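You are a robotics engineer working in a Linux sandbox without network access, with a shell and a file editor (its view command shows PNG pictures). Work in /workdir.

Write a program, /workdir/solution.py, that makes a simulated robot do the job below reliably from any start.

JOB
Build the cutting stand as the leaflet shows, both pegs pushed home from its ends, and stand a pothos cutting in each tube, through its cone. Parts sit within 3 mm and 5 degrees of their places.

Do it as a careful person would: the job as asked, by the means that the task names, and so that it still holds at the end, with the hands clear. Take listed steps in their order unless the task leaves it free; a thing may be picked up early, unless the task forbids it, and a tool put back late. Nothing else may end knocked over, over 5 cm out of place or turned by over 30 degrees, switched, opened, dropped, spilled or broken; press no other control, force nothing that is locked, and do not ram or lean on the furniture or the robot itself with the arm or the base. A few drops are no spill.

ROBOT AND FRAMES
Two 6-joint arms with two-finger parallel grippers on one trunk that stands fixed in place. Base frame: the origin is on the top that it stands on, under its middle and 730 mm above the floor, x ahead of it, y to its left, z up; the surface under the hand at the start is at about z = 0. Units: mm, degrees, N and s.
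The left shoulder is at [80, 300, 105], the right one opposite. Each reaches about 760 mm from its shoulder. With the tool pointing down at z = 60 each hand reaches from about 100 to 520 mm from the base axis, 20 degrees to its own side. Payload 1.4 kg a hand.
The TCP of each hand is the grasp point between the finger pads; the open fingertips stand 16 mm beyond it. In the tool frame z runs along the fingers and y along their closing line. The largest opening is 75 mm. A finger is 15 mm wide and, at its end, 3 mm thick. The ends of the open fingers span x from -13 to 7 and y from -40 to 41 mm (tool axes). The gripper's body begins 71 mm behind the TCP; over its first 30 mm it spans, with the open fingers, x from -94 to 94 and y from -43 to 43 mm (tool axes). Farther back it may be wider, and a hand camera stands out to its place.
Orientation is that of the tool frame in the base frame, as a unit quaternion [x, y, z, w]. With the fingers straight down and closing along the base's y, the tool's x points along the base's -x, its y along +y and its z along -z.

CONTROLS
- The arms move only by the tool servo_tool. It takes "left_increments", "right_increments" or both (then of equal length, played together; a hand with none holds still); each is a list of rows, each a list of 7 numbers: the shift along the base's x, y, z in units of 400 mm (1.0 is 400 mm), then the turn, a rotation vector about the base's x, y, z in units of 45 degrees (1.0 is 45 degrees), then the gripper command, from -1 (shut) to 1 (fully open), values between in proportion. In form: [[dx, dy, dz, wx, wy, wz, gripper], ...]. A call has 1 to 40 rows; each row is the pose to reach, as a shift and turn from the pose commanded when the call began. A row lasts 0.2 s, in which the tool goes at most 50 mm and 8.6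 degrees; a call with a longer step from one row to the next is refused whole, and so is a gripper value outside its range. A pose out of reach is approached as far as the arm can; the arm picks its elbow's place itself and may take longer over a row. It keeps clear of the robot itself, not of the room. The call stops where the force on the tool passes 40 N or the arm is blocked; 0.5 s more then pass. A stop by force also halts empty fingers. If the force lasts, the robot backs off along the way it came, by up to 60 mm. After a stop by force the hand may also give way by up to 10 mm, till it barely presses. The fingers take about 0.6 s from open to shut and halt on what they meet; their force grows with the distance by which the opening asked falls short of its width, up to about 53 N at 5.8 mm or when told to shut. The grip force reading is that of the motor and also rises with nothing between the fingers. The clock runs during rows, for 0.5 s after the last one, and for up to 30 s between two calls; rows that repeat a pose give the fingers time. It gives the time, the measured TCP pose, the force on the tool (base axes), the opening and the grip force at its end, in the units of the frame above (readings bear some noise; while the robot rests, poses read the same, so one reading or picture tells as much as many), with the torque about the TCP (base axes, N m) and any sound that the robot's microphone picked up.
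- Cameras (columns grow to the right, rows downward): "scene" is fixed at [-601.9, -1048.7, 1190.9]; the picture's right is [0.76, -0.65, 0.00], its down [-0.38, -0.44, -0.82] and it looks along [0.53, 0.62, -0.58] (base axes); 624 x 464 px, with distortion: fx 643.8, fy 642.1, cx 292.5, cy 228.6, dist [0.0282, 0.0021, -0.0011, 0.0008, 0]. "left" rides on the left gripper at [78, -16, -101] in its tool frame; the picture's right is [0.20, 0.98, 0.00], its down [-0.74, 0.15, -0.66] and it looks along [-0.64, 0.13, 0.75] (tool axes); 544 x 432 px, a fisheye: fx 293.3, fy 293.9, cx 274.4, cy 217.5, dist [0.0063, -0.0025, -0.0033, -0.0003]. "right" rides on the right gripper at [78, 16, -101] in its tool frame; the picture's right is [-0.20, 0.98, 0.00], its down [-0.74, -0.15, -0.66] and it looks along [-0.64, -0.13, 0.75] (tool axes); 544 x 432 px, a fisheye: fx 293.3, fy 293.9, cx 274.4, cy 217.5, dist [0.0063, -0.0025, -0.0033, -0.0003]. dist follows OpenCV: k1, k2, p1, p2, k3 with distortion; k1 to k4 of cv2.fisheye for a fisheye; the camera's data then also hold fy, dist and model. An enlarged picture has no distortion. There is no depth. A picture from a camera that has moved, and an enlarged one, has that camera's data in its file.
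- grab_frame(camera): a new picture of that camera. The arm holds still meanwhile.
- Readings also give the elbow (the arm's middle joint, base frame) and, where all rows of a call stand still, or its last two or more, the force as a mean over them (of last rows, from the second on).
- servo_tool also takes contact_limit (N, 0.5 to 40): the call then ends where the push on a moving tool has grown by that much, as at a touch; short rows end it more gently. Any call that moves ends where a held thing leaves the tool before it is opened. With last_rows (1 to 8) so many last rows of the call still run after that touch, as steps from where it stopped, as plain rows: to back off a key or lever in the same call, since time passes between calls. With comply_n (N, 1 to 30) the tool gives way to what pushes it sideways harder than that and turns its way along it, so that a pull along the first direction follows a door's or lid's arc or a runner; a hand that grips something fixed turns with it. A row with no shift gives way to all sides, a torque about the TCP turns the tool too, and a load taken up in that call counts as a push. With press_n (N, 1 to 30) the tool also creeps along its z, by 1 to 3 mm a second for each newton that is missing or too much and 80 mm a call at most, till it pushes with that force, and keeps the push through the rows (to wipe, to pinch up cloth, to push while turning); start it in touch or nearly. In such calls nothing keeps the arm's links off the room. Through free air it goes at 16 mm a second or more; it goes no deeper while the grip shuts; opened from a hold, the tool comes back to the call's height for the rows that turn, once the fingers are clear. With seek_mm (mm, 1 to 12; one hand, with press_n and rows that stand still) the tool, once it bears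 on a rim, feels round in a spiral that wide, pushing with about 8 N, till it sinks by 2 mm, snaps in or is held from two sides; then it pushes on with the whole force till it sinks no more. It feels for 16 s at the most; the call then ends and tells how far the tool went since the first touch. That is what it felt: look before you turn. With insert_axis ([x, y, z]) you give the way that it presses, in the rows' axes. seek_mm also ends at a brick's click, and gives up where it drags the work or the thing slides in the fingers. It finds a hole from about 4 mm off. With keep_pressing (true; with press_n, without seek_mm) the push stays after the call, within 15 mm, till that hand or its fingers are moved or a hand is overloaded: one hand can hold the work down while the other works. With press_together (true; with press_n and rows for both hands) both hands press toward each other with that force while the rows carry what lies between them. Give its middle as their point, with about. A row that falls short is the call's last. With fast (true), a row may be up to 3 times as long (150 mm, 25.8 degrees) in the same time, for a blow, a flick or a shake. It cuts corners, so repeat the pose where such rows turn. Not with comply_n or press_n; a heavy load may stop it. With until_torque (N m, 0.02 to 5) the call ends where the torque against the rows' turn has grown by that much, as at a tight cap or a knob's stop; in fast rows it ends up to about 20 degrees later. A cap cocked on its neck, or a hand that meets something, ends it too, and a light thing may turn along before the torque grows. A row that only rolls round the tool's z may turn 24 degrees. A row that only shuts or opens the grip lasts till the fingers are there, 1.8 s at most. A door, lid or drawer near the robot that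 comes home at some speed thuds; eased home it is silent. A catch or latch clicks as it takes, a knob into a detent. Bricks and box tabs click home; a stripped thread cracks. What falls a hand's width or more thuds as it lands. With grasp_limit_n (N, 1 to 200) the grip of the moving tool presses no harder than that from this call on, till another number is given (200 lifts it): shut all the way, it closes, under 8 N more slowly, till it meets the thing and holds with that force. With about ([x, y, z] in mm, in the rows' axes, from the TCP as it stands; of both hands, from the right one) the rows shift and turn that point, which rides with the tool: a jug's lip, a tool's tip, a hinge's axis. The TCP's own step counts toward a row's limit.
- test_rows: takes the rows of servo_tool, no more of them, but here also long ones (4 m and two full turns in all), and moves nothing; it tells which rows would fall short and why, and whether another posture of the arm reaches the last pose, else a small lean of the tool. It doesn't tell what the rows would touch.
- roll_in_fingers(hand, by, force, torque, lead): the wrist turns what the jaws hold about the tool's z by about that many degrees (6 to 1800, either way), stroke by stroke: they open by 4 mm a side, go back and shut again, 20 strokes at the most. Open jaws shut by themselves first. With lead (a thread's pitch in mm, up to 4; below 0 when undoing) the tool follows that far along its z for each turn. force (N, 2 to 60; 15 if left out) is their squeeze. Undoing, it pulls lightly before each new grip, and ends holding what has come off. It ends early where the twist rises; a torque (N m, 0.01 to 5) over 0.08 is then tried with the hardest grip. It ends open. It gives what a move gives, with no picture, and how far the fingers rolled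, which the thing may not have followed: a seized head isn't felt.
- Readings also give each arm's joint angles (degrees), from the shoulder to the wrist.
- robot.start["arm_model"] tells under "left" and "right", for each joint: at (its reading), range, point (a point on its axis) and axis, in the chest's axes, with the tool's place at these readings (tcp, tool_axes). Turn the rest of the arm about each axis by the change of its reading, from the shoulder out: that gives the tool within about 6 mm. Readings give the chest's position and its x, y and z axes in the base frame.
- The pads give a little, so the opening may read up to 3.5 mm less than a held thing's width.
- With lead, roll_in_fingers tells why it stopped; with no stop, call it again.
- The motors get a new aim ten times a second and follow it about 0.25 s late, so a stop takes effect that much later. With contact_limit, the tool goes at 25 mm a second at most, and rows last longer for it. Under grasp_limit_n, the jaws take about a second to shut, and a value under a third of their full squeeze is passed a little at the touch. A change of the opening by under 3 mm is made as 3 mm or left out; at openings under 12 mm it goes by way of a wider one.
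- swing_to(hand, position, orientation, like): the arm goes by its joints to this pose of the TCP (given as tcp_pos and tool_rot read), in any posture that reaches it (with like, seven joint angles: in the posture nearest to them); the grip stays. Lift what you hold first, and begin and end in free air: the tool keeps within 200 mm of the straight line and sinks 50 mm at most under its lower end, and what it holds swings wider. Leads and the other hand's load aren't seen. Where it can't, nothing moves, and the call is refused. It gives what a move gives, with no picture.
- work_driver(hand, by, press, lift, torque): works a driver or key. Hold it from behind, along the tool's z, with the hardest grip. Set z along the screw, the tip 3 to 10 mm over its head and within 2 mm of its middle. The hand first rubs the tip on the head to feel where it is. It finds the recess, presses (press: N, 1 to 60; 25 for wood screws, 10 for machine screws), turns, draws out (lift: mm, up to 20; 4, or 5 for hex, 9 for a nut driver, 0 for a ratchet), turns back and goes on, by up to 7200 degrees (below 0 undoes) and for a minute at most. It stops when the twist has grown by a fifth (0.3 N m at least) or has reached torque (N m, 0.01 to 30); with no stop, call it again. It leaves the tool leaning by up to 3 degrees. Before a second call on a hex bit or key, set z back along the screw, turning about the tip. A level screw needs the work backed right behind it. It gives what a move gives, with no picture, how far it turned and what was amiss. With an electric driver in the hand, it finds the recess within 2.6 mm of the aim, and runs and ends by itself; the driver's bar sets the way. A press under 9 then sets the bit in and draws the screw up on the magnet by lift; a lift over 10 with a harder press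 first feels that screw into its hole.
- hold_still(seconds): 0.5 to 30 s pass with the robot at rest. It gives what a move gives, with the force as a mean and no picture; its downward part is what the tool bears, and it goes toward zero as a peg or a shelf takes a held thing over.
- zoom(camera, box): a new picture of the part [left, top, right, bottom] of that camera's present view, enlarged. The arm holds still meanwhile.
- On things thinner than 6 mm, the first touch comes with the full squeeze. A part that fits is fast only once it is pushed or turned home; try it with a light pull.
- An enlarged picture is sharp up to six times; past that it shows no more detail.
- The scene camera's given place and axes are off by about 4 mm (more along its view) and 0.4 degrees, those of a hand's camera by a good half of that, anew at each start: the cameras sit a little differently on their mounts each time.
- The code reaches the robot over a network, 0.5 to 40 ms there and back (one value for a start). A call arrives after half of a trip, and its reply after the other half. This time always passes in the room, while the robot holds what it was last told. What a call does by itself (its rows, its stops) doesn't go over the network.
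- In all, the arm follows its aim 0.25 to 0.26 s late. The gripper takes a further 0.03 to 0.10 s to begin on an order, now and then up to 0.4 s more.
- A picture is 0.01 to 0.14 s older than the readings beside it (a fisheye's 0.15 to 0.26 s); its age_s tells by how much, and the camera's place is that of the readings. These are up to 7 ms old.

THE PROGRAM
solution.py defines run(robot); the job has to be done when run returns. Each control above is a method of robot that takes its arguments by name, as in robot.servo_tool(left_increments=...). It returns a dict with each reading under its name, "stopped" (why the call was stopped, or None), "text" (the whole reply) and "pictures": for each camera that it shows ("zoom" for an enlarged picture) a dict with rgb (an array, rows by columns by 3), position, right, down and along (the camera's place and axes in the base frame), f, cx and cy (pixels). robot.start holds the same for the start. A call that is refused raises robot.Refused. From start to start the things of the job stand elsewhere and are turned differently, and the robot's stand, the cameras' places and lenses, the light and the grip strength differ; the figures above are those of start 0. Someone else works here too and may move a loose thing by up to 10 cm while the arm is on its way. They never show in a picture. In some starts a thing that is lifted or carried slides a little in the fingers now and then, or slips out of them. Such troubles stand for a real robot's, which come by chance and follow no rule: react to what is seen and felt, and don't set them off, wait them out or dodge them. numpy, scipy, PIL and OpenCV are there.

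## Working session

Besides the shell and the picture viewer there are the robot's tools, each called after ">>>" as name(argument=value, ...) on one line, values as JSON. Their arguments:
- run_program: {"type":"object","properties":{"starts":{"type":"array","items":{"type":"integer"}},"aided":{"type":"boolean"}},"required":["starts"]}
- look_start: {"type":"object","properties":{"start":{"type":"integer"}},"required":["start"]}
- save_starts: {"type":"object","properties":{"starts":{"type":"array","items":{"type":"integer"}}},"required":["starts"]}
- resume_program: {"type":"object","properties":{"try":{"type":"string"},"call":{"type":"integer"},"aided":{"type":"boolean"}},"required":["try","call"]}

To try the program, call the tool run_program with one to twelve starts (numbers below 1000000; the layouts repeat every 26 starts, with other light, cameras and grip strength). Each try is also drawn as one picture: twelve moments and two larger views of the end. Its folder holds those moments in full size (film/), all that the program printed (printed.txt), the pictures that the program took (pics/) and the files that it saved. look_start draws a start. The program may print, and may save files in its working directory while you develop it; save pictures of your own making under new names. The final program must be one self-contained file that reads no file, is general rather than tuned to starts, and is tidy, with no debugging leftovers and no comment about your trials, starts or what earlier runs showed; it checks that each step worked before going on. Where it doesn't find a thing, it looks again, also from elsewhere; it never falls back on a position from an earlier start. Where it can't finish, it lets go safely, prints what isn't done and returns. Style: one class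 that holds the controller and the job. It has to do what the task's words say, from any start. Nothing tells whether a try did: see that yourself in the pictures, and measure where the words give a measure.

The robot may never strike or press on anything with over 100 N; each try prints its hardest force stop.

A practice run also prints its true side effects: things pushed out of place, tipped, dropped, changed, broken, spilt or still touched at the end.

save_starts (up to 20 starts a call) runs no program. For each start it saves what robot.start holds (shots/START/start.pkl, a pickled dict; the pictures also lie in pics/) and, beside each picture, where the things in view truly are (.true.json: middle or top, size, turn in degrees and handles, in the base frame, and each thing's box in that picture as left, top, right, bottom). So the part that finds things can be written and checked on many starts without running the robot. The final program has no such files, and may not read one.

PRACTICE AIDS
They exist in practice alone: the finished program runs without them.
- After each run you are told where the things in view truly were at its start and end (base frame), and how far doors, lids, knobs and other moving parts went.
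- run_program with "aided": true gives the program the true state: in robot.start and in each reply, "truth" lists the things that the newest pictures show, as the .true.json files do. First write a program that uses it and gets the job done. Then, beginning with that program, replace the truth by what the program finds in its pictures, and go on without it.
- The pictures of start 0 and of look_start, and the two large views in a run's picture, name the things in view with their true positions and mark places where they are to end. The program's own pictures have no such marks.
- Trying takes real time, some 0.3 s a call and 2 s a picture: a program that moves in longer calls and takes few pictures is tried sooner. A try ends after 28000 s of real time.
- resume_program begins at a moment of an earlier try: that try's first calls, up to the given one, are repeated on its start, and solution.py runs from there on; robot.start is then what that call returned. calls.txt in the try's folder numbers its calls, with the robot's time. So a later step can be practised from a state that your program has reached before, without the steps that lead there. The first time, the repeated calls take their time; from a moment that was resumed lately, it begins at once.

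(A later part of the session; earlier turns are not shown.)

```bash
cd /workdir; sed -n 1400,1834p core.py
```

```text
        out.cost[grip[order]], out.turn[grip[order]], out.way[grip[order]] = best[order], turns[turned[order]], ways[order]
        return out

    def usable(self, part, ways=None):
        """For each hand, the grips that serve these ways; without ways, all."""
        return {hand: np.isfinite(ways[hand].cost) if ways else np.ones(len(part.grips), bool) for hand in SIDE}

    def possible(self, ways):
        return any(np.isfinite(way.cost).any() for way in ways.values())

    def ways_to_take(self, thing, part, T, others=None, ignored=()):
        """How each hand can take a thing at T, or leave it there, by the grips that also serve the other ways."""
        hosts, lift, turns, way = [], np.array([0, 0, part.lift]), part.symmetry, ENTRIES[thing.kind]
        if T is thing.T and thing.host is self.board:
            hosts, lift = self.stand(), (T @ way.frame)[:3, 2] * (way.depth + 12)
        elif T is thing.T and thing.host:
            hosts = [thing.host]
        if thing.kind == 'cutting':
            turns = turn('z', [(np.degrees(np.arctan2(T[2, 1], T[2, 0])) + 7.5) % 15 - 7.5])
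        stations = shift(*np.outer(lift, np.linspace(0, 1, int(norm(lift) / 45) + 2))) @ T
        return {hand: self.access(hand, thing, part, stations, turns, usable, hosts, ignored) for hand, usable in self.usable(part, others).items()}

    def ways_to_seat(self, thing, part, seat, others=None, ignored=()):
        turns, way = ANY_YAW if thing.kind == 'cutting' else part.symmetry, ENTRIES[thing.kind]
        stations = self.before_seat(thing.kind, seat, np.linspace(way.last, way.depth + 12, int(way.depth / 45) + 2))
        stations = np.vstack([stations, [self.board.T @ way.lookout @ inverse(self.board.T) @ stations[-1]]])
        hosts = self.stand()
        return {hand: self.access(hand, thing, part, stations, turns, usable, hosts, ignored) for hand, usable in self.usable(part, others).items()}

    def before_seat(self, kind, seat, gap, aside=np.eye(4)):
        """A part's pose on its way into a seat."""
        frame = ENTRIES[kind].frame
        return self.board.T @ seat @ frame @ shift(z=gap) @ aside @ inverse(frame)

    def best_move(self, thing, part, takes, leaves, seat=None):
        """The best hand and grip for both ends of a move; None if no grip serves both."""
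        costs = {hand: part.cost + takes[hand].cost + leaves[hand].cost for hand in SIDE}
        hand = min(SIDE, key=lambda hand: costs[hand].min())
        i = costs[hand].argmin()
        take, leave = (Record(turn=w[hand].turn[i], way=w[hand].way[i], stations=w[hand].stations) for w in (takes, leaves))
        move = Record(cost=costs[hand][i], hand=hand, thing=thing, part=part, grip=part.grips[i], take=take, leave=leave, seat=seat)
        return move if np.isfinite(move.cost) else None

    def cheapest(self, moves, fair=FAIR_COST, count=1):
        """The cheapest of the moves, of which no more are worked out once so many have a fair cost."""
        found = []
        for move in filter(None, moves):
            found.append(move)
            if sum(m.cost < fair for m in found) == count:
                break
        return min(found, key=lambda m: m.cost, default=None)

    def free_places(self, thing, rest, near, avoided=()):
        """Poses in which a thing could rest on the bare table, those first that are roomy and near a point."""
        n = 1500
        poses = flat(*self.rng.uniform((140, -660, 0), (580, 660, 360), (n, 3)).T) @ rest
        body = balls(SHAPES[thing.kind].solids, 14)
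        points = apply(poses, body[:, :3]).reshape(-1, 3)
        feet = [s for arm in self.arms.values() for s in moved([drum(0, 100, 75)], arm.foot)]
        solids = self.room + feet + self.solids([t for t in self.things if t is not thing]) + list(avoided)
        room = (np.min([distance(s, points) for s in solids], 0).reshape(n, -1) - body[:, 3]).min(1)
        far = norm(apply(poses, body[:, :3].mean(0))[:, :2] - near)
        order = np.argsort(far / 8 - np.minimum(room, 60) + self.rng.uniform(0, 25, n))
        return poses[order[room[order] > 15][:40]]

    def rests_for(self, thing):
        """The poses to set a thing down in: the proper one, or else one that is no worse than its present one."""
        if thing.kind == 'cutting':
            return [lying(thing.T)]
        poses, up = rests(thing.kind), thing.T[2, :3]
        rank = np.argmin([abs(R[2, 2] - up[2]) if len(GRIPS[thing.kind][0].symmetry) > 1 else norm(R[2, :3] - up) for R in poses])
        return poses[:rank + 1]

    def plan_direct(self, thing, seat, ignored=()):
        def moves():
            for part in GRIPS[thing.kind]:
                takes = self.ways_to_take(thing, part, thing.T, ignored=ignored)
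                yield self.best_move(thing, part, takes, self.ways_to_seat(thing, part, seat, takes, ignored), seat)

        return self.cheapest(moves())

    def plan_relay(self, thing, seat, ignored=()):
        """A move to a place from which a hand can take the thing to its seat."""
        usual = GRIPS[thing.kind][0]
        leaves = self.ways_to_seat(thing, usual, seat, ignored=ignored)
        seater = min(SIDE, key=lambda hand: leaves[hand].cost.min())

        def moves():
            for part in GRIPS[thing.kind] if self.possible(leaves) else ():
                takes = self.ways_to_take(thing, part, thing.T, ignored=ignored)
                taker = min(SIDE, key=lambda hand: takes[hand].cost.min())
                near = (280, 180 * (SIDE[taker] + SIDE[seater]))
                for T in self.free_places(thing, self.rests_for(thing)[0], near) if self.possible(takes) else ():
                    first = self.best_move(thing, part, takes, self.ways_to_take(thing, part, T, takes, ignored))
                    second = first and self.best_move(thing, usual, self.ways_to_take(thing, usual, T, leaves, ignored), leaves)
                    if second:
                        first.cost = max(first.cost, second.cost) + 0.2 * min(first.cost, second.cost)
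                        yield first

        return self.cheapest(moves(), FAIR_COST + 2, 3)

    def places_for(self, thing, part, takes, avoided=()):
        """Moves that take a thing to roomy places away from the board."""
        avoided = moved(SHAPES['board'].solids, self.board.T, 50) + list(avoided)
        for rest in self.rests_for(thing) if self.possible(takes) else ():
            places = self.free_places(thing, rest, (330, 1.3 * thing.T[1, 3]), avoided)
            move = self.cheapest((self.best_move(thing, part, takes, self.ways_to_take(thing, part, T, takes)) for T in places), count=3)
            if move:
                return move
        return None

    def plan_aside(self, thing, avoided=()):
        return self.measured(thing) and self.cheapest(
            self.places_for(thing, part, self.ways_to_take(thing, part, thing.T), avoided) for part in GRIPS[thing.kind])

    def loose(self, *kinds):
        return [t for t in self.things if t.kind in kinds and t.seat is None]

    def gap(self, thing, solids):
        body = balls(self.solids([thing]), 5)
        return min((distance(s, body[:, :3]) - body[:, 3]).min() for s in solids)

    def lying_on(self, thing):
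        """The loose cuttings that a thing would carry along if it were lifted."""
        swept = [s for z in range(10, 130, 6) for s in moved(self.solids([thing]), shift(z=z))]
        return [t for t in self.loose('cutting') if t is not thing and self.gap(t, swept) < 2]

    def plan_clearing(self, thing, seat):
        """A move that takes another loose thing out of the way of this one."""
        others = [t for t in self.loose('peg', 'tube', 'cone', 'cutting') if t is not thing]
        move = self.cheapest(plan(thing, seat, others) for plan in (self.plan_direct, self.plan_relay))
        if not move:
            return None
        poses = [T @ end.turn @ move.grip for end in (move.take, move.leave) for T in (*end.stations, shift(*end.way) @ end.stations[0])]
        lane = [s for a in self.solve(move.hand, np.array(poses)) for s in self.arm_solids(move.hand, a=a, opening=move.part.opening)]
        blockers = self.lying_on(thing) or sorted((t for t in others if self.gap(t, lane) < 8), key=lambda t: self.gap(t, lane))
        return self.cheapest(self.plan_aside(t, moved(lane, np.eye(4), 15)) for t in blockers if t.moves < 4)

    def next_move(self, kind, seats):
        """The most direct of the moves that bring a step forward."""
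        things = sorted(self.loose(kind), key=lambda t: t.T[1, 3])
        seats = sorted(seats, key=lambda seat: (self.board.T @ seat)[1, 3])
        order = sorted(np.ndindex(len(things), len(seats)), key=lambda p: (abs(p[0] - p[1]), things[p[0]].mishaps))
        pairs = [(things[i], seats[j]) for i, j in order]
        free = [(thing, seat) for thing, seat in pairs if not self.lying_on(thing)]

        def moves():
            yield from (self.measured(thing) and self.plan_direct(thing, seat) for thing, seat in free)
            yield from (self.measured(thing) and self.plan_relay(thing, seat) for thing, seat in free[:len(things)] if thing.moves < 4)
            yield from (self.measured(thing) and self.plan_clearing(thing, seat) for thing, seat in pairs[:len(things)])

        return (self.cheapest(self.plan_aside(cutting) for cutting in self.lying_on(self.board) if cutting.host is not self.board)
                or self.cheapest(moves()) or self.cheapest(self.plan_aside(thing) for thing in things if thing.moves < 4))

    # ------------------------------------------------------------ checking by eye

    def measured(self, thing):
        """Measures a lying cutting from close by and from several sides, unless that has been done."""
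        if thing.kind == 'cutting' and not thing.views:
            points = apply(thing.T, CUTTING_OUTLINE)
            views = self.close_views(nearer_hand(points), points, 4, self.blockers(thing))
            T, score = fit_lying_cutting(views, self.greens(views, thing), thing.T, 5, self.rng)
            if score > 0.65:
                thing.T, thing.views = T, views
            else:
                self.find_lost(thing)
        return thing.kind != 'cutting' or bool(thing.views)

    def find_again(self, hand, thing, doubt=7):
        """Looks at a thing from where the hand is and notes where exactly it stands."""
        view = self.look(hand, corners(self.solids([thing])), 18)
        if thing.kind == 'cutting':
            views = thing.views + [view, view]
            T, _ = fit_lying_cutting(views, self.greens(views, thing), thing.T, 1.5, self.rng)
            seen = greenness([view], self.greens([view], thing), T[None])[0] > 0.45
        else:
            found = locate([view], SHAPES[thing.kind], thing.T, doubt, LOOSE if thing.host else STANDING, self.blockers(thing))
            T, seen = found.T, found.share > 0.45 and found.count > 25
        if seen:
            self.put(thing, T)
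        return seen

    def find_lost(self, thing):
        """Searches for a thing that is not where it was: first round that place, then all over the table."""
        thing = thing.host or thing
        group = [t for t in self.things if t is thing or t.host is thing]
        body = corners(self.solids(group))
        for reach, rounds in ((130, (5, 6)), (2000, (25, 15))):
            region = np.maximum(body[:, :2].min(0) - reach, TABLE[0]) // CELL * CELL, np.minimum(body[:, :2].max(0) + reach, TABLE[1])
            height = body[:, 2].max() if reach < 200 else 110
            self.unknown.append(box((*np.mean(region, 0), height / 2), (*(region[1] - region[0]), height)))
            self.things = [t for t in self.things if t not in group]
            views, poses = [], []
            for count in rounds:
                views += self.scan(region, count, views)
                poses = poses or self.sightings(thing.kind, views, region, 1)
                if poses:
                    break
            self.things += group
            self.unknown.pop()
            if poses:
                self.put(thing, poses[0])
                thing.views = None
                return
        raise RuntimeError(f'the {thing.kind} cannot be found')

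    def stand(self):
        return [self.board] + [t for t in self.things if t.seat is not None and t.kind != 'cutting']

    def find_stand(self, hand, seat, doubt=5):
        """Looks at the stand round a seat and notes where exactly it stands."""
        stand, held = self.stand(), [arm.held for arm in self.arms.values() if arm.held]
        form = joined([(SHAPES[t.kind], inverse(self.board.T) @ t.T) for t in stand if t.kind != 'tube'])
        points = grid(np.clip(seat[0, 3] + np.array([-110, 110]), -200, 200), (-48, 48), (24, corners(form.solids)[:, 2].max()))
        view = self.look(hand, apply(self.board.T, points))
        found = locate([view], form, self.board.T, doubt, STANDING, self.blockers(*stand) + moved(self.solids(held), np.eye(4), 2))
        if found.share > 0.5 and found.count > 60:
            self.put(self.board, found.T)
            return True
        return False

    def check_grip(self, hand, doubt=4):
        """Looks at what the hand holds and notes how it sits between the fingers."""
        arm, tool = self.arms[hand], self.tool(hand)
        thing = arm.held
        view = self.look(hand, corners(self.solids([thing])), 12)
        if thing.kind == 'cutting':
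            pivot = axes(np.cross(tool[:3, 1], thing.T[:3, 2]), tool[:3, 1], thing.T[:3, 2], tool[:3, 3])
            T, score = fit_cutting([view], self.greens([view], thing), thing.T, pivot, np.array([2, 0.5, 4, 1, 5, 12]), self.rng)
            grip, seen = inverse(tool) @ T, score > 0.45
        else:
            found = locate_held(view, SHAPES[thing.kind], tool, arm.grip, doubt, self.blockers(thing))
            grip, seen = found.T, found.share > 0.45 and found.count > 25
        if seen:
            arm.grip, thing.T = grip, tool @ grip
        return seen

    # ------------------------------------------------------------ handling

    def holds(self, move):
        return -4.5 < self.arms[move.hand].opening - move.part.width < 2.5

    def approach(self, move):
        """Brings the open hand round a thing; False if the thing is not there."""
        hand, thing = move.hand, move.thing

        def grasp(back=0):
            return shift(*(back * move.way_in)) @ thing.T @ move.take_turn @ move.grip

        self.park(OTHER[hand])
        self.set_fingers(hand, move.part.opening)
        if not self.go(hand, self.reach(hand, grasp(HOVER))):
            return False
        self.settle(hand, grasp(HOVER), tries=1)
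        if not self.find_again(hand, thing):
            self.find_lost(thing)
            return False
        self.glide(hand, grasp(22))
        self.settle(hand, grasp(22), 1.2, tries=3)
        self.glide(hand, grasp(), 25)
        self.settle(hand, grasp(), 1.0, tries=2)
        return True

    def take(self, move):
        hand, thing, part = move.hand, move.thing, move.part
        arm = self.arms[hand]
        if not self.approach(move):
            return False
        self.set_fingers(hand, part.closed, grasp_limit_n=part.force)
        if self.holds(move):
            off = untwist(inverse(self.tool(hand)) @ thing.T @ move.take_turn @ move.grip) * (1, 0, 1, 0, 1, 0)
            arm.held, arm.grip, thing.host, thing.views = thing, twist(off) @ inverse(move.grip), None, None
            self.glide(hand, shift(z=part.lift) @ self.tool(hand))
            if self.holds(move) and (self.check_grip(hand) or thing.kind != 'cutting'):
                return True
        self.let_go(hand, part.opening, move.way_in)
        self.find_lost(thing)
        return False

    def let_go(self, hand, opening, way):
        self.command(hand, np.tile(self.arms[hand].read, (2, 1)))
        self.arms[hand].held = None
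        self.set_fingers(hand, opening)
        self.glide(hand, shift(*(HOVER * way)) @ self.tool(hand))

    def set_down(self, move):
        hand, arm = move.hand, self.arms[move.hand]

        def tool_at(height):
            return shift(z=height) @ move.place @ move.leave_turn @ inverse(arm.grip)

        if not self.go(hand, self.reach(hand, tool_at(move.part.lift))):
            return False
        self.check_grip(hand)
        self.glide(hand, tool_at(12))
        self.settle(hand, tool_at(12), 2)
        self.glide(hand, tool_at(0 if move.thing.kind == 'cutting' else -2), 15)
        move.thing.T = move.place @ move.leave_turn
        self.let_go(hand, move.part.opening, move.way_out)
        return True

    def aim_at_seat(self, move, gap, x=0.0, y=0.0, tilt=0.0, push_x=0.0, push_y=0.0, push=0.0):
        """The postures for the held part so far short of its seat, so far aside and tilted, and so pushed; x and y run away from the wrist."""
        hand, kind, way = move.hand, move.thing.kind, ENTRIES[move.thing.kind]
        to_tool, frame = move.leave_turn @ inverse(self.arms[hand].grip), (self.board.T @ move.seat @ way.frame)[:3, :3]
        sx, sy = np.where((inverse(way.frame) @ move.leave_turn @ move.grip)[:2, 2] < 0, -1, 1)
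        aside = shift(sx * x, sy * y) @ turn('y', sx * way.tilt[0] * tilt) @ turn('x', -sy * way.tilt[1] * tilt)
        force = np.stack(np.broadcast_arrays(sx * push_x, sy * push_y, -push), -1) @ frame.T
        return self.pressing(hand, self.before_seat(kind, move.seat, gap, aside) @ to_tool, apply(inverse(to_tool), way.foot).mean(0), force)

    def left_to_go(self, move):
        """How far the held part is short of its seat."""
        way, seated = ENTRIES[move.thing.kind], self.board.T @ move.seat
        off = apply(inverse(seated) @ move.thing.T @ inverse(move.leave_turn), way.foot) - way.foot
        return (off @ way.frame[:3, 2]).max()

    def feel_in(self, move, error=(0, 0)):
        """Sets the held part on the rim of its seat and slides it to where it drops in."""
        hand, way = move.hand, ENTRIES[move.thing.kind]
        (x, y), rim = np.array(error) - way.offset, way.depth
        foot = apply(self.arms[hand].grip @ inverse(move.leave_turn), way.foot)
        self.settle(hand, self.tool(hand, self.aim_at_seat(move, rim + 10, x, y, 1)), 1.2, foot)
        path = [(rim + 10, x, y, 1, 0, 0, 0), (rim - 1, x, y, 1, 0, 0, 0)]
        if way.offset[0]:
            path += [(rim - 1, x, y, 1, 0, 0, way.push), (rim - 1, 2, y, 1, 2, 0, way.push), (rim - 2, 0, y, 1, -0.8, 0, way.push)]
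        if way.offset[1]:
            path += [(rim - 2, 0, y, 1, 0, 0, way.push), (rim - 3, 0, 2, 1, 0, 1.5, way.push)]
        path += [(rim - 6, 0, 0, 0.3, 0, 0, way.push / 2)]
        self.follow(hand, self.aim_at_seat(move, *np.transpose(path)), 28)
        self.wiggle(hand, self.aim_at_seat(move, rim - 7, push=way.push / 2))
        return self.left_to_go(move) < rim - 4

    def push_in(self, move):
        """Works a part that has found its seat in all the way, with more force where it sticks."""
        hand, way = move.hand, ENTRIES[move.thing.kind]
        gaps = np.linspace(way.depth - 7, way.last, int(np.ceil((way.depth - 7 - way.last) / 20)) + 1)
        for start, goal in zip(gaps, gaps[1:]):
            self.wiggle(hand, self.aim_at_seat(move, np.linspace(start, goal, len(GENTLE))))
            for push in way.push * np.array([1, 2]):
                if self.left_to_go(move) > goal + (4 if goal > way.last else 1.5) or (goal == 0 and push == way.push):
                    self.wiggle(hand, self.aim_at_seat(move, max(goal, self.left_to_go(move) - 3), push=push))
            if move.thing.kind == 'rail':
                self.check_grip(hand)
            if self.left_to_go(move) > goal + (6 if goal != 0 else 3):
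                return False
        return True

    def sight_seat(self, move):
        """Measures the held part and the stand, from beside the seat where the part would hide it."""
        hand, kind = move.hand, move.thing.kind
        above = shift(z=14 * (kind in ('rail', 'peg'))) @ self.tool(hand, self.aim_at_seat(move, ENTRIES[kind].depth + 12))
        for aside in (-130, 130, -100) if kind == 'rail' else (0, -40, 40):
            lookout = shift(*aside * self.board.T[:3, 1]) @ above
            if self.slack(hand, self.solve(hand, lookout)) > 1 and self.go(hand, self.solve(hand, lookout)):
                self.settle(hand, lookout, tries=1)
                if self.check_grip(hand, 6) and self.find_stand(hand, move.seat):
                    return self.glide(hand, above, 70) if aside else None
        raise RuntimeError(f'the seat of the {kind} cannot be seen')

    def insert(self, move):
        hand, kind = move.hand, move.thing.kind
        hover = ENTRIES[kind].depth + 12
        for attempt in range(6):
            self.sight_seat(move)
            self.follow(hand, self.aim_at_seat(move, np.array([hover])), 40)
            if self.feel_in(move, self.rng.normal(size=2) * min(attempt / 2, 1.2)) and self.push_in(move):
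                return
            self.follow(hand, self.aim_at_seat(move, np.linspace(self.left_to_go(move), hover, 6)), 25)
        raise RuntimeError(f'the {kind} does not go into its seat')

    def mount(self, move):
        hand, thing = move.hand, move.thing
        self.insert(move)
        last = self.left_to_go(move) if thing.kind == 'peg' else 0
        thing.T = self.before_seat(thing.kind, move.seat, last) @ move.leave_turn
        self.let_go(hand, move.part.opening, move.way_out)
        self.settle(hand, self.tool(hand), tries=1)
        thing.host = self.board
        self.find_stand(hand, move.seat)
        if thing.kind != 'cutting':
            self.find_again(hand, thing, 4)
        thing.seat, thing.T = move.seat, self.before_seat(thing.kind, move.seat, last) @ move.leave_turn
        if thing.kind == 'peg':
            self.squeeze_home(thing)
        return True

    def squeeze_home(self, peg):
        home = self.board.T @ peg.seat
        ways = {hand: self.access(hand, peg, SQUEEZE, home, SQUEEZE.symmetry, self.usable(SQUEEZE)[hand], 10, self.stand()) for hand in SIDE}
        move = self.best_move(peg, SQUEEZE, ways, ways)
        if not move:
            raise RuntimeError('no hand can squeeze the peg home')
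        hand = move.hand

        def grasp(back=0):
            return shift(*np.multiply.outer(move.way_in, back)) @ self.board.T @ peg.seat @ move.grip

        self.park(OTHER[hand])
        self.set_fingers(hand, SQUEEZE.opening)
        self.go(hand, self.reach(hand, grasp(HOVER)))
        self.settle(hand, grasp(HOVER), tries=1)
        self.find_stand(hand, peg.seat)
        self.glide(hand, grasp(8))
        self.settle(hand, grasp(8), 1.0)
        self.wiggle(hand, self.reach(hand, grasp(np.linspace(8, 0, len(GENTLE)))))
        self.set_fingers(hand, 0, grasp_limit_n=200)
        self.set_fingers(hand, 0)
        self.let_go(hand, SQUEEZE.opening, move.way_in)
        peg.T = self.board.T @ peg.seat
        self.settle(hand, self.tool(hand), tries=1)
        self.find_stand(hand, peg.seat)
        self.find_again(hand, peg)
        peg.T = self.board.T @ peg.seat

    # ------------------------------------------------------------ the job

    def free_seats(self, kind, seats):
        return [seat for seat in seats if not any(t.kind == kind and np.array_equal(t.seat, seat) for t in self.things)]

    def step(self, kind, seats):
        for _ in range(6 * len(seats) + 10):
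            if not self.free_seats(kind, seats):
                return
            move = next(filter(None, self.options(kind, self.free_seats(kind, seats))), None)
            if not move:
                raise RuntimeError(f'no {kind} can be brought to its seat')
            if not (self.take(move) and (self.set_down(move) if move.seat is None else self.mount(move))):
                move.thing.mishaps += 1
        raise RuntimeError(f'the {kind} would not go into its seat')

    def build(self):
        for kind, seats in STEPS:
            self.step(kind, seats)
        for hand in SIDE:
            self.park(hand)
```

```bash
cd /workdir; cat dev.py dev_b.py mk.sh; cat tmp/pl.py; cat tmp/why.py; cat tmp/all.sh; cat tmp/ed.py
```

```text
import pickle, time, glob, re, traceback
np.set_printoptions(precision=1, suppress=True, linewidth=200)
LOG = open('log.txt', 'w', buffering=1); T0 = time.time()
START = int(re.search(r'start(\d+)', os.getcwd()).group(1)) if 'start' in os.getcwd() else -1
def log(*a): print(f'[{R.n} {time.time()-T0:.0f}s]', *a, file=LOG)
class Spy:
    def __init__(s, r): s.r, s.n, s.start, s.Refused, s.t = r, 0, r.start, r.Refused, r.start['time_s']
    def __getattr__(s, k):
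        def f(**kw):
            rep = getattr(s.r, k)(**kw); s.n += 1; s.t = rep.get('time_s', s.t)
            if rep.get('stopped') or 'press_n' in kw or 'sound' in rep: log('REPLY', k, 'tcp', rep.get('left_tcp_pos'), rep.get('right_tcp_pos'), {a: v for a, v in kw.items() if 'incr' not in a}, rep.get('stopped'), [l for l in rep['text'].split('\n') if not re.match(r'(left|right|chest|time_s)', l)])
            return rep
        return f
def checkpoint(b, tag):
    b.take_reply(b.robot.hold_still(seconds=0.5))
    pickle.dump((R.n, {k: v for k, v in b.__dict__.items() if k != 'robot'}), open(f'/workdir/state/{START}_{R.t:.1f}.pkl', 'wb'))
    log('CHECKPOINT', tag, 'call', R.n, f'{START}_{R.t:.1f}')
def fmt(T): return f'({T[0,3]:.1f},{T[1,3]:.1f},{T[2,3]:.1f} yaw {yaw_of(T):.1f} tilt {np.degrees(np.arccos(min(1,T[2,2]))):.1f})'
PIC = [0]
def save(view, items, tag):
    im = np.ascontiguousarray((view.image // 64).astype(np.uint8))
    for form, T, bl in items:
        if form is SHAPES['cutting']: cv2.polylines(im, [pixels(view, apply(inverse(view.C) @ T, CUTTING_OUTLINE)).astype(np.int32)], False, (255, 0, 0), 1); continue
        for p in visible_edges(view, form, T, bl, 7)[1]: cv2.circle(im, (int(p[0]*16+.5), int(p[1]*16+.5)), 12, (255, 0, 0), -1, cv2.LINE_AA, 4)
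    u = view.C[2, :2]; im = np.ascontiguousarray(np.rot90(im, int(np.round(np.arctan2(u[0], -u[1]) / np.pi * 2)) % 4))
    PIC[0] += 1; cv2.putText(im, f'{PIC[0]} c{R.n} {tag}', (4, 20), 0, .7, (255, 255, 0), 2)
    cv2.imwrite(f'v{PIC[0]:03d}_{tag.split()[0]}.jpg', im[..., ::-1])
def keep(tag, views, *args):
    V = [Record(**{**v.__dict__, 'image': cv2.imencode('.jpg', (v.image // 64).astype(np.uint8), [1, 97])[1]}) for v in views]
    pickle.dump((tag, R.n, V, args), open(f'k{PIC[0]:03d}.pkl', 'wb'))
_locate = locate
def locate(views, form, T, doubt, spread, blockers=(), *a, **k):
    r = _locate(views, form, T, doubt, spread, blockers, *a, **k)
    name = next((k for k, v in SHAPES.items() if v is form), 'stand')
    if 0 < len(views) < 6: save(views[0], [(form, r.T, blockers)], f'{name} {r.share:.2f}'); keep('locate', views, form if name == 'stand' else name, T, doubt, spread, blockers, r.T)
    log('locate', name, len(views), f'pic {PIC[0]} share {r.share:.2f} n {r.count}', 'moved', untwist(inverse(T) @ r.T), fmt(r.T))
    return r
_held = locate_held
def locate_held(view, form, tool, grip, doubt, blockers):
    r = _held(view, form, tool, grip, doubt, blockers); save(view, [(form, tool @ r.T, blockers)], f'held {r.share:.2f}')
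    keep('held', [view], next(k for k, v in SHAPES.items() if v is form), tool, grip, doubt, blockers, r.T)
    log('held', f'pic {PIC[0]} share {r.share:.2f} n {r.count}', 'slid', untwist(r.T @ inverse(grip)))
    return r
def wrap(name, show):
    f = getattr(Builder, name)
    def g(self, *a, **k):
        r = f(self, *a, **k); m = show(self, r, *a, **k)
        if m is not None: log(name, m)
        return r
    setattr(Builder, name, g)
wrap('settle', lambda b, r, h, T, tolerance=.7, points=((0, 0, 0),), **k: f'{r} {(apply(b.tool(h), points) - apply(T, points)).ravel()} rot {untwist(b.tool(h) @ inverse(T))[3:]}')
LAST = [None]
def once(m):
    if m != LAST[0]: LAST[0] = m; return m
wrap('left_to_go', lambda b, r, m: once(f'{r:.1f} {untwist(inverse(b.board.T @ m.seat) @ m.thing.T @ inverse(m.leave_turn))} F {b.reply[m.hand + "_contact_force"]} w {b.arms[m.hand].opening}'))
for name in ('take', 'set_down', 'mount'): wrap(name, lambda b, r, m: f'=== {m.thing.kind}{m.thing.serial} {r}')
wrap('find_lost', lambda b, r, t, *a: f'=== {t.kind}{t.serial} {fmt(t.T)}')
_take = Builder.take
def take(self, m): checkpoint(self, f'take {m.thing.kind}{m.thing.serial} ' + desc(self, m)); return _take(self, m)
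Builder.take = take
_fc = fit_cutting
def fit_cutting(views, maps, T, pivot, spread, rng, lying=False):
    r = _fc(views, maps, T, pivot, spread, rng, lying)
    if len(views) < 8:
        for v in views[-1:] if len(views) != 4 else views: save(v, [(SHAPES['cutting'], r[0], [])], f'cutting {r[1]:.2f}')
        log('fit_cutting', len(views), f'pic {PIC[0]} score {r[1]:.2f}', untwist(inverse(pivot) @ r[0] @ inverse(T) @ pivot), fmt(r[0]))
    return r
wrap('set_fingers', lambda b, r, h, o, **k: f'{h} {o} -> {b.arms[h].opening} force {b.reply[h + "_finger_force"]}')
wrap('go', lambda b, r, h, a: None if r else f'FAILED {h} {a}')
def desc(b, m):
    if m is None: return 'NONE'
    G = m.grip; T = m.thing.T @ m.take_turn @ G
    return f"{fmt(m.thing.T)} {m.hand} cost {m.cost:.1f} {'seat' if m.seat is not None else 'RELAY ' + fmt(m.place)} tcp {G[:3,3].round()} lean {np.degrees(np.arccos(-G[2,2])):.0f} a {b.solve(m.hand,T).round()} in {m.way_in.round(1)} out {m.way_out.round(1)}"
for name in ('plan', 'plan_aside'): wrap(name, lambda b, r, t, *a, **k: None if r else f'{t.kind}{t.serial} {fmt(t.T)} NONE')
def chart(b, views):
    c = overhead(views, 8, TABLE, [])
    im = np.clip(np.exp(c[..., :1] + c[..., 1:2] * np.array([.5, 0, -.5]) + c[..., 2:3] * np.array([-.3, .7, -.3])) * 1.6, 0, 255).astype(np.uint8)
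    for t in b.things:
        for s in moved(SHAPES[t.kind].solids, t.T):
            cv2.polylines(im, [cv2.convexHull(((corners([s])[:, :2] - TABLE[0]) / CELL)[:, ::-1].astype(np.int32))], True, (255, 0, 0), 1)
    cv2.imwrite('map.png', im[::-1, ::-1, ::-1])
def begin(robot):
    global R
    R = Spy(robot)
    if robot.start['time_s'] < 1: return Builder(R)
    else:
        b = Builder.__new__(Builder); b.robot = R
        f = min(glob.glob(f'/workdir/state/{START}_*.pkl'), key=lambda f: abs(float(f[:-4].split('_')[-1]) - R.t))
        R.n, d = pickle.load(open(f, 'rb')); b.__dict__.update(d); log('resumed', f, R.t)
        for t in b.things:
            if t.seat is not None:
                s = min(dict(STEPS)[t.kind], key=lambda s: abs(s - t.seat).sum()); t.T = shift(z=s[2, 3] - t.seat[2, 3]) @ t.T; t.seat = s
    return b
def do_survey(b):
    if b.board: return
    V = []; sc = b.scan
    def scan(*a): v = sc(*a); V.extend(v); log('scan', len(v), [k for k in INVENTORY if b.missing(k)]); return v
    b.scan = scan; b.survey(); del b.scan
    chart(b, V); keep('survey', V); os.rename(f'k{PIC[0]:03d}.pkl', 'survey.pkl')
    for t in b.things: log(t.serial, t.kind, fmt(t.T))
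    log('missing', [k for k in INVENTORY if b.missing(k)], 'cpu', time.process_time())
    checkpoint(b, 'survey')
def run(robot):
    b = begin(robot)
    try:
        do_survey(b)
        b.build()
        log('DONE')
    except Exception: log(traceback.format_exc()); print('crash', traceback.format_exc().splitlines()[-1])
#!/bin/bash
cd /workdir; { echo "import os; os.environ['OMP_NUM_THREADS']=os.environ['OPENBLAS_NUM_THREADS']='1'"; cat core.py "$@"; } > solution.py; python3 -m py_compile solution.py
import time,os
os.environ['OMP_NUM_THREADS']='1'
from ds import *
np.set_printoptions(precision=1)
def state(n):
    F=[f'/workdir/tmp/st/{n}.pkl'] if '_' not in str(n) else glob.glob(f'/workdir/state/{n}*')
    b=Builder.__new__(Builder);b.__dict__.update(pickle.load(open(F[0],'rb'))[1]);b.measured=lambda t:True
    for t in b.things:
        t.moves=getattr(t,'moves',0)
        if t.kind=='cutting': t.T=shift(z=max(2.7-apply(t.T,CUTTING_OUTLINE[:2])[:,2].min(),0))@t.T
    return b
def desc(b,m):
    if m is None: return 'NONE'
    G=m.grip;f=[i for i,p in enumerate(GRIPS[m.thing.kind]) if p is m.part][0]
    return f"{m.thing.kind[:3]}{m.thing.serial}({m.thing.T[0,3]:.0f},{m.thing.T[1,3]:.0f}) {m.hand[0]}{f} c{m.cost:.0f} L{np.degrees(np.arccos(-G[2,2])):.0f}"+('' if m.seat is not None else '>({:.0f},{:.0f})'.format(*m.leave.stations[0][:2,3]))
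def draw_map(b,name='/workdir/tmp/o.png',k=1):
    im=np.full((800*k,1600*k,3),255,np.uint8)
    def px(P): return np.c_[(800-P[:,1])*k,(760-P[:,0])*k].astype(np.int32)
    for a in b.arms.values(): cv2.circle(im,tuple(px(a.foot[None,:3,3])[0].tolist()),50*k,(0,0,0),1)
    for t in b.things:
        for s in b.solids([t]): cv2.polylines(im,[cv2.convexHull(px(corners([s])))],True,(0,140,0) if t.kind=='cutting' else (0,0,200),1)
        cv2.putText(im,f'{t.kind[:2]}{t.serial}',tuple(px(t.T[None,:3,3])[0].tolist()),0,.5*k,(200,0,0))
    if name: cv2.imwrite(name,im)
    return im
def simulate(n,verbose=False,b=None):
    b=b or state(n);t0=time.time();out=[];worst=0
    for kind,seats in STEPS:
        for it in range(len(seats)+8):
            free=b.free_seats(kind,seats)
            if not free or not b.loose(kind): break
            t1=time.time();m=b.next_move(kind,free);worst=max(worst,time.time()-t1)
            if not m: pickle.dump((0,{k:v for k,v in b.__dict__.items() if k!='measured'}),open(f'/workdir/tmp/st/{n}s.pkl','wb'));return out+[f'STUCK {kind} '+str([(t.serial,t.T[:3,3].round().tolist()) for t in b.loose(kind)])],b
            if verbose or m.seat is None or m.cost>FAIR_COST: out.append(desc(b,m))
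            t=m.thing
            if m.seat is None:
                t.T=shift(*b.rng.normal(size=2)*2,-2.3*(t.kind=='cutting'))@m.leave.stations[0]@m.leave.turn;t.host=None;t.moves+=1
            else:
                t.T=b.board.T@m.seat@m.leave.turn;t.seat=m.seat;t.host=b.board
                if kind=='cutting': t.T=t.T@shift(z=92)@turn('x',-7)@shift(z=-92)
        else: return out+['LOOP '+kind],b
    return out+[f'ok {time.time()-t0:.0f}s worst {worst:.0f}s'],b
if __name__=='__main__':
    for n in sys.argv[1:]:
        if n!='-v': print(n,' | '.join(simulate(n,'-v' in sys.argv)[0]),flush=True)
from pl import *
from collections import Counter
def why(b,t,part,T=None,turns=None,hands=SIDE,rise=(0,)):
    T=t.T if T is None else T;turns=part.symmetry if turns is None else turns
    g,k=grid(np.arange(len(part.grips)),np.arange(len(turns))).T
    for h in hands:
      for r in rise:
        P=shift(z=r)@T@turns[k]@part.grips[g];a=b.solve(h,P);s=b.slack(h,a)
        f=hand_balls(h,part.opening);low=apply(P,f[:,:3])[...,2].min(1)
        i=np.flatnonzero((s>1.5)&(low>-.3))
        if not len(i): print('  ',h,r,'no reach; best slack',s[low>-.3].max().round(1) if (low>-.3).any() else None, a[np.argmax(np.where(low>-.3,s,-999))].round(),'reachable but low',low[s>1.5].max().round(1) if (s>1.5).any() else None);continue
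        groups=[(f'{o.kind}{o.serial}',b.solids([o])) for o in b.things if o is not t]+[('room',b.room),('arm',moved(b.arm_solids(OTHER[h],a=parked(OTHER[h])),np.eye(4),8))]
        i=i[::len(i)//300+1]
        G=np.array([b.clearance(h,a[i],S,part.opening,floor=-50,far=20) for _,S in groups]);fl=b.clearance(h,a[i],[],part.opening,far=20);sf=b.clearance(h,a[i],[],part.opening,floor=-50,far=20)
        G=np.vstack([sf,G,fl+2]);names=['self']+[n for n,_ in groups]+['floor']
        o=np.argsort(-G.min(0))[:3]
        print('  ',h,r,len(i),'reach; ok',(G.min(0)>3).sum(),[(names[G[:,j].argmin()],round(G[:,j].min(),1),'lean',round(np.degrees(np.arccos(-part.grips[g[i[j]]][2,2]))),'at',part.grips[g[i[j]]][:3,3].round().tolist()) for j in o])
def case(n,serial,strip=(),rise=(0,)):
    b=state(n);t=[t for t in b.things if t.serial==serial][0]
    b.things=[o for o in b.things if o is t or o.kind not in strip]
    print(n,t.kind,serial,t.T[:3,3].round(),'z',t.T[:3,2].round(2),'yaw',yaw_of(t.T).round(),'lying_on',[o.serial for o in b.lying_on(t)])
    for p in GRIPS[t.kind]: why(b,t,p,turns=turn('z', [(np.degrees(np.arctan2(t.T[2, 1], t.T[2, 0])) + 7.5) % 15 - 7.5]) if t.kind=='cutting' else None,rise=rise,hands=[nearer_hand(t.T[None,:3,3])] if t.T[0,3]>250 and abs(t.T[1,3])>150 else SIDE)
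    return b,t
if __name__=='__main__':
    S=('tube','cone','peg','rail','upright','plate')
    for n,s in ((2,21),(2,23),(4,21),(8,21),(20,21),(20,22),(22,20),(22,21),(22,23),(23,21),(24,21),(24,22),(6,15)): case(n,s,S)
    for n,s in ((3,10),(13,14),(16,11),(15,7),(18,10),(0,15)): case(n,s)
cd /workdir/tmp; (timeout 560 python3 pl.py 0 1 2 3 4 5 6 7 8 9 10 11 12 > a.txt 2>&1 & timeout 560 python3 pl.py 13 14 15 16 17 18 19 20 22 23 24 25 > b.txt 2>&1; wait) ; cat a.txt b.txt | cut -c1-400
class Ed:
    def __init__(s, f='/workdir/core.py'): s.f = f; s.s = open(f).read()
    def rep(s, a, b, n=1):
        assert s.s.count(a) == n, (s.s.count(a), a)
        s.s = s.s.replace(a, b)
    def cut(s, a, b, new):
        assert s.s.count(a) == 1, (s.s.count(a), a)
        i = s.s.index(a); j = s.s.index(b, i + 1) if b else len(s.s)
        s.s = s.s[:i] + new + s.s[j:]
    def save(s): compile(s.s, s.f, 'exec'); open(s.f, 'w').write(s.s)
```

```bash
cd /workdir; grep -hE "set_fingers" runs/023_start*/log.txt | grep -E " 0 ->" | awk '{print $7, $9}' | sort -n | awk '{printf "%s/%s ", $1,$2}'; echo; grep -h "REPLY" runs/023_start*/log.txt | grep -v " None " | cut -c1-400 | head; grep -hE "set_fingers.* 4.5 " runs/0*/log.txt | head
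```

```text
13.0/59.0 13.0/59.0 13.2/50.4 13.2/51.0 13.2/51.1 13.2/51.2 13.2/51.5 13.2/58.7 13.2/59.0 13.2/59.1 13.2/59.1 13.2/59.6 13.3/54.6 13.3/55.2 13.3/58.4 13.4/52.3 14.8/59.1 15.0/54.6 15.0/54.7 15.0/54.8 15.0/54.8 15.0/54.8 15.0/54.9 15.0/54.9 15.0/54.9 15.0/54.9 15.0/55.0 15.0/55.1 15.0/55.1 15.0/55.1 15.0/55.1 15.0/55.3 15.0/55.4 15.0/55.4 15.0/55.5 15.0/58.6 15.0/59.4 15.1/51.4 15.1/52.0 15.1/52.2 15.1/58.9 15.2/51.1 15.2/51.2 15.2/51.3 15.2/51.4 15.3/54.8 15.3/55.0 15.3/55.4 28.3/25.1 28.4/24.3 28.4/24.4 28.6/20.8 28.6/21.0 28.6/21.2 28.6/22.4 28.6/24.7 28.8/21.2 28.8/21.5 28.8/23.2 28.8/24.5 29.0/24.2 29.0/24.5 31.9/50.7 31.9/51.0 32.0/54.7 32.0/54.8 32.1/58.3 32.1/59.0 32.1/59.1 32.1/59.4 32.2/51.7 32.2/52.2 32.2/52.4 32.2/52.4 32.2/58.7 32.2/58.8 32.3/50.5 32.3/51.0 32.3/51.3 32.3/51.4 32.3/59.2 32.3/59.3 41.9/24.6 42.0/21.9 42.2/23.7 42.3/24.1 42.6/24.6 42.8/22.4 53.4/58.9 53.5/50.7 53.5/51.7 53.5/59.0 53.5/59.1 53.6/59.4 53.7/50.6 53.7/54.5 69.0/50.7 69.2/51.5 69.2/58.7 69.2/59.3 
[603 1431s] REPLY servo_tool tcp [658.5, 137.4, 133.4] [282.8, -404.8, 390.0] {} stopped in row 1 (left hand): the held thing left the tool; the commanded pose is now the measured one ['stopped in row 1 (left hand): the held thing left the tool; the commanded pose is now the measured one']
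[668 1581s] set_fingers left 4.5 -> 5.0 force 3.9
```

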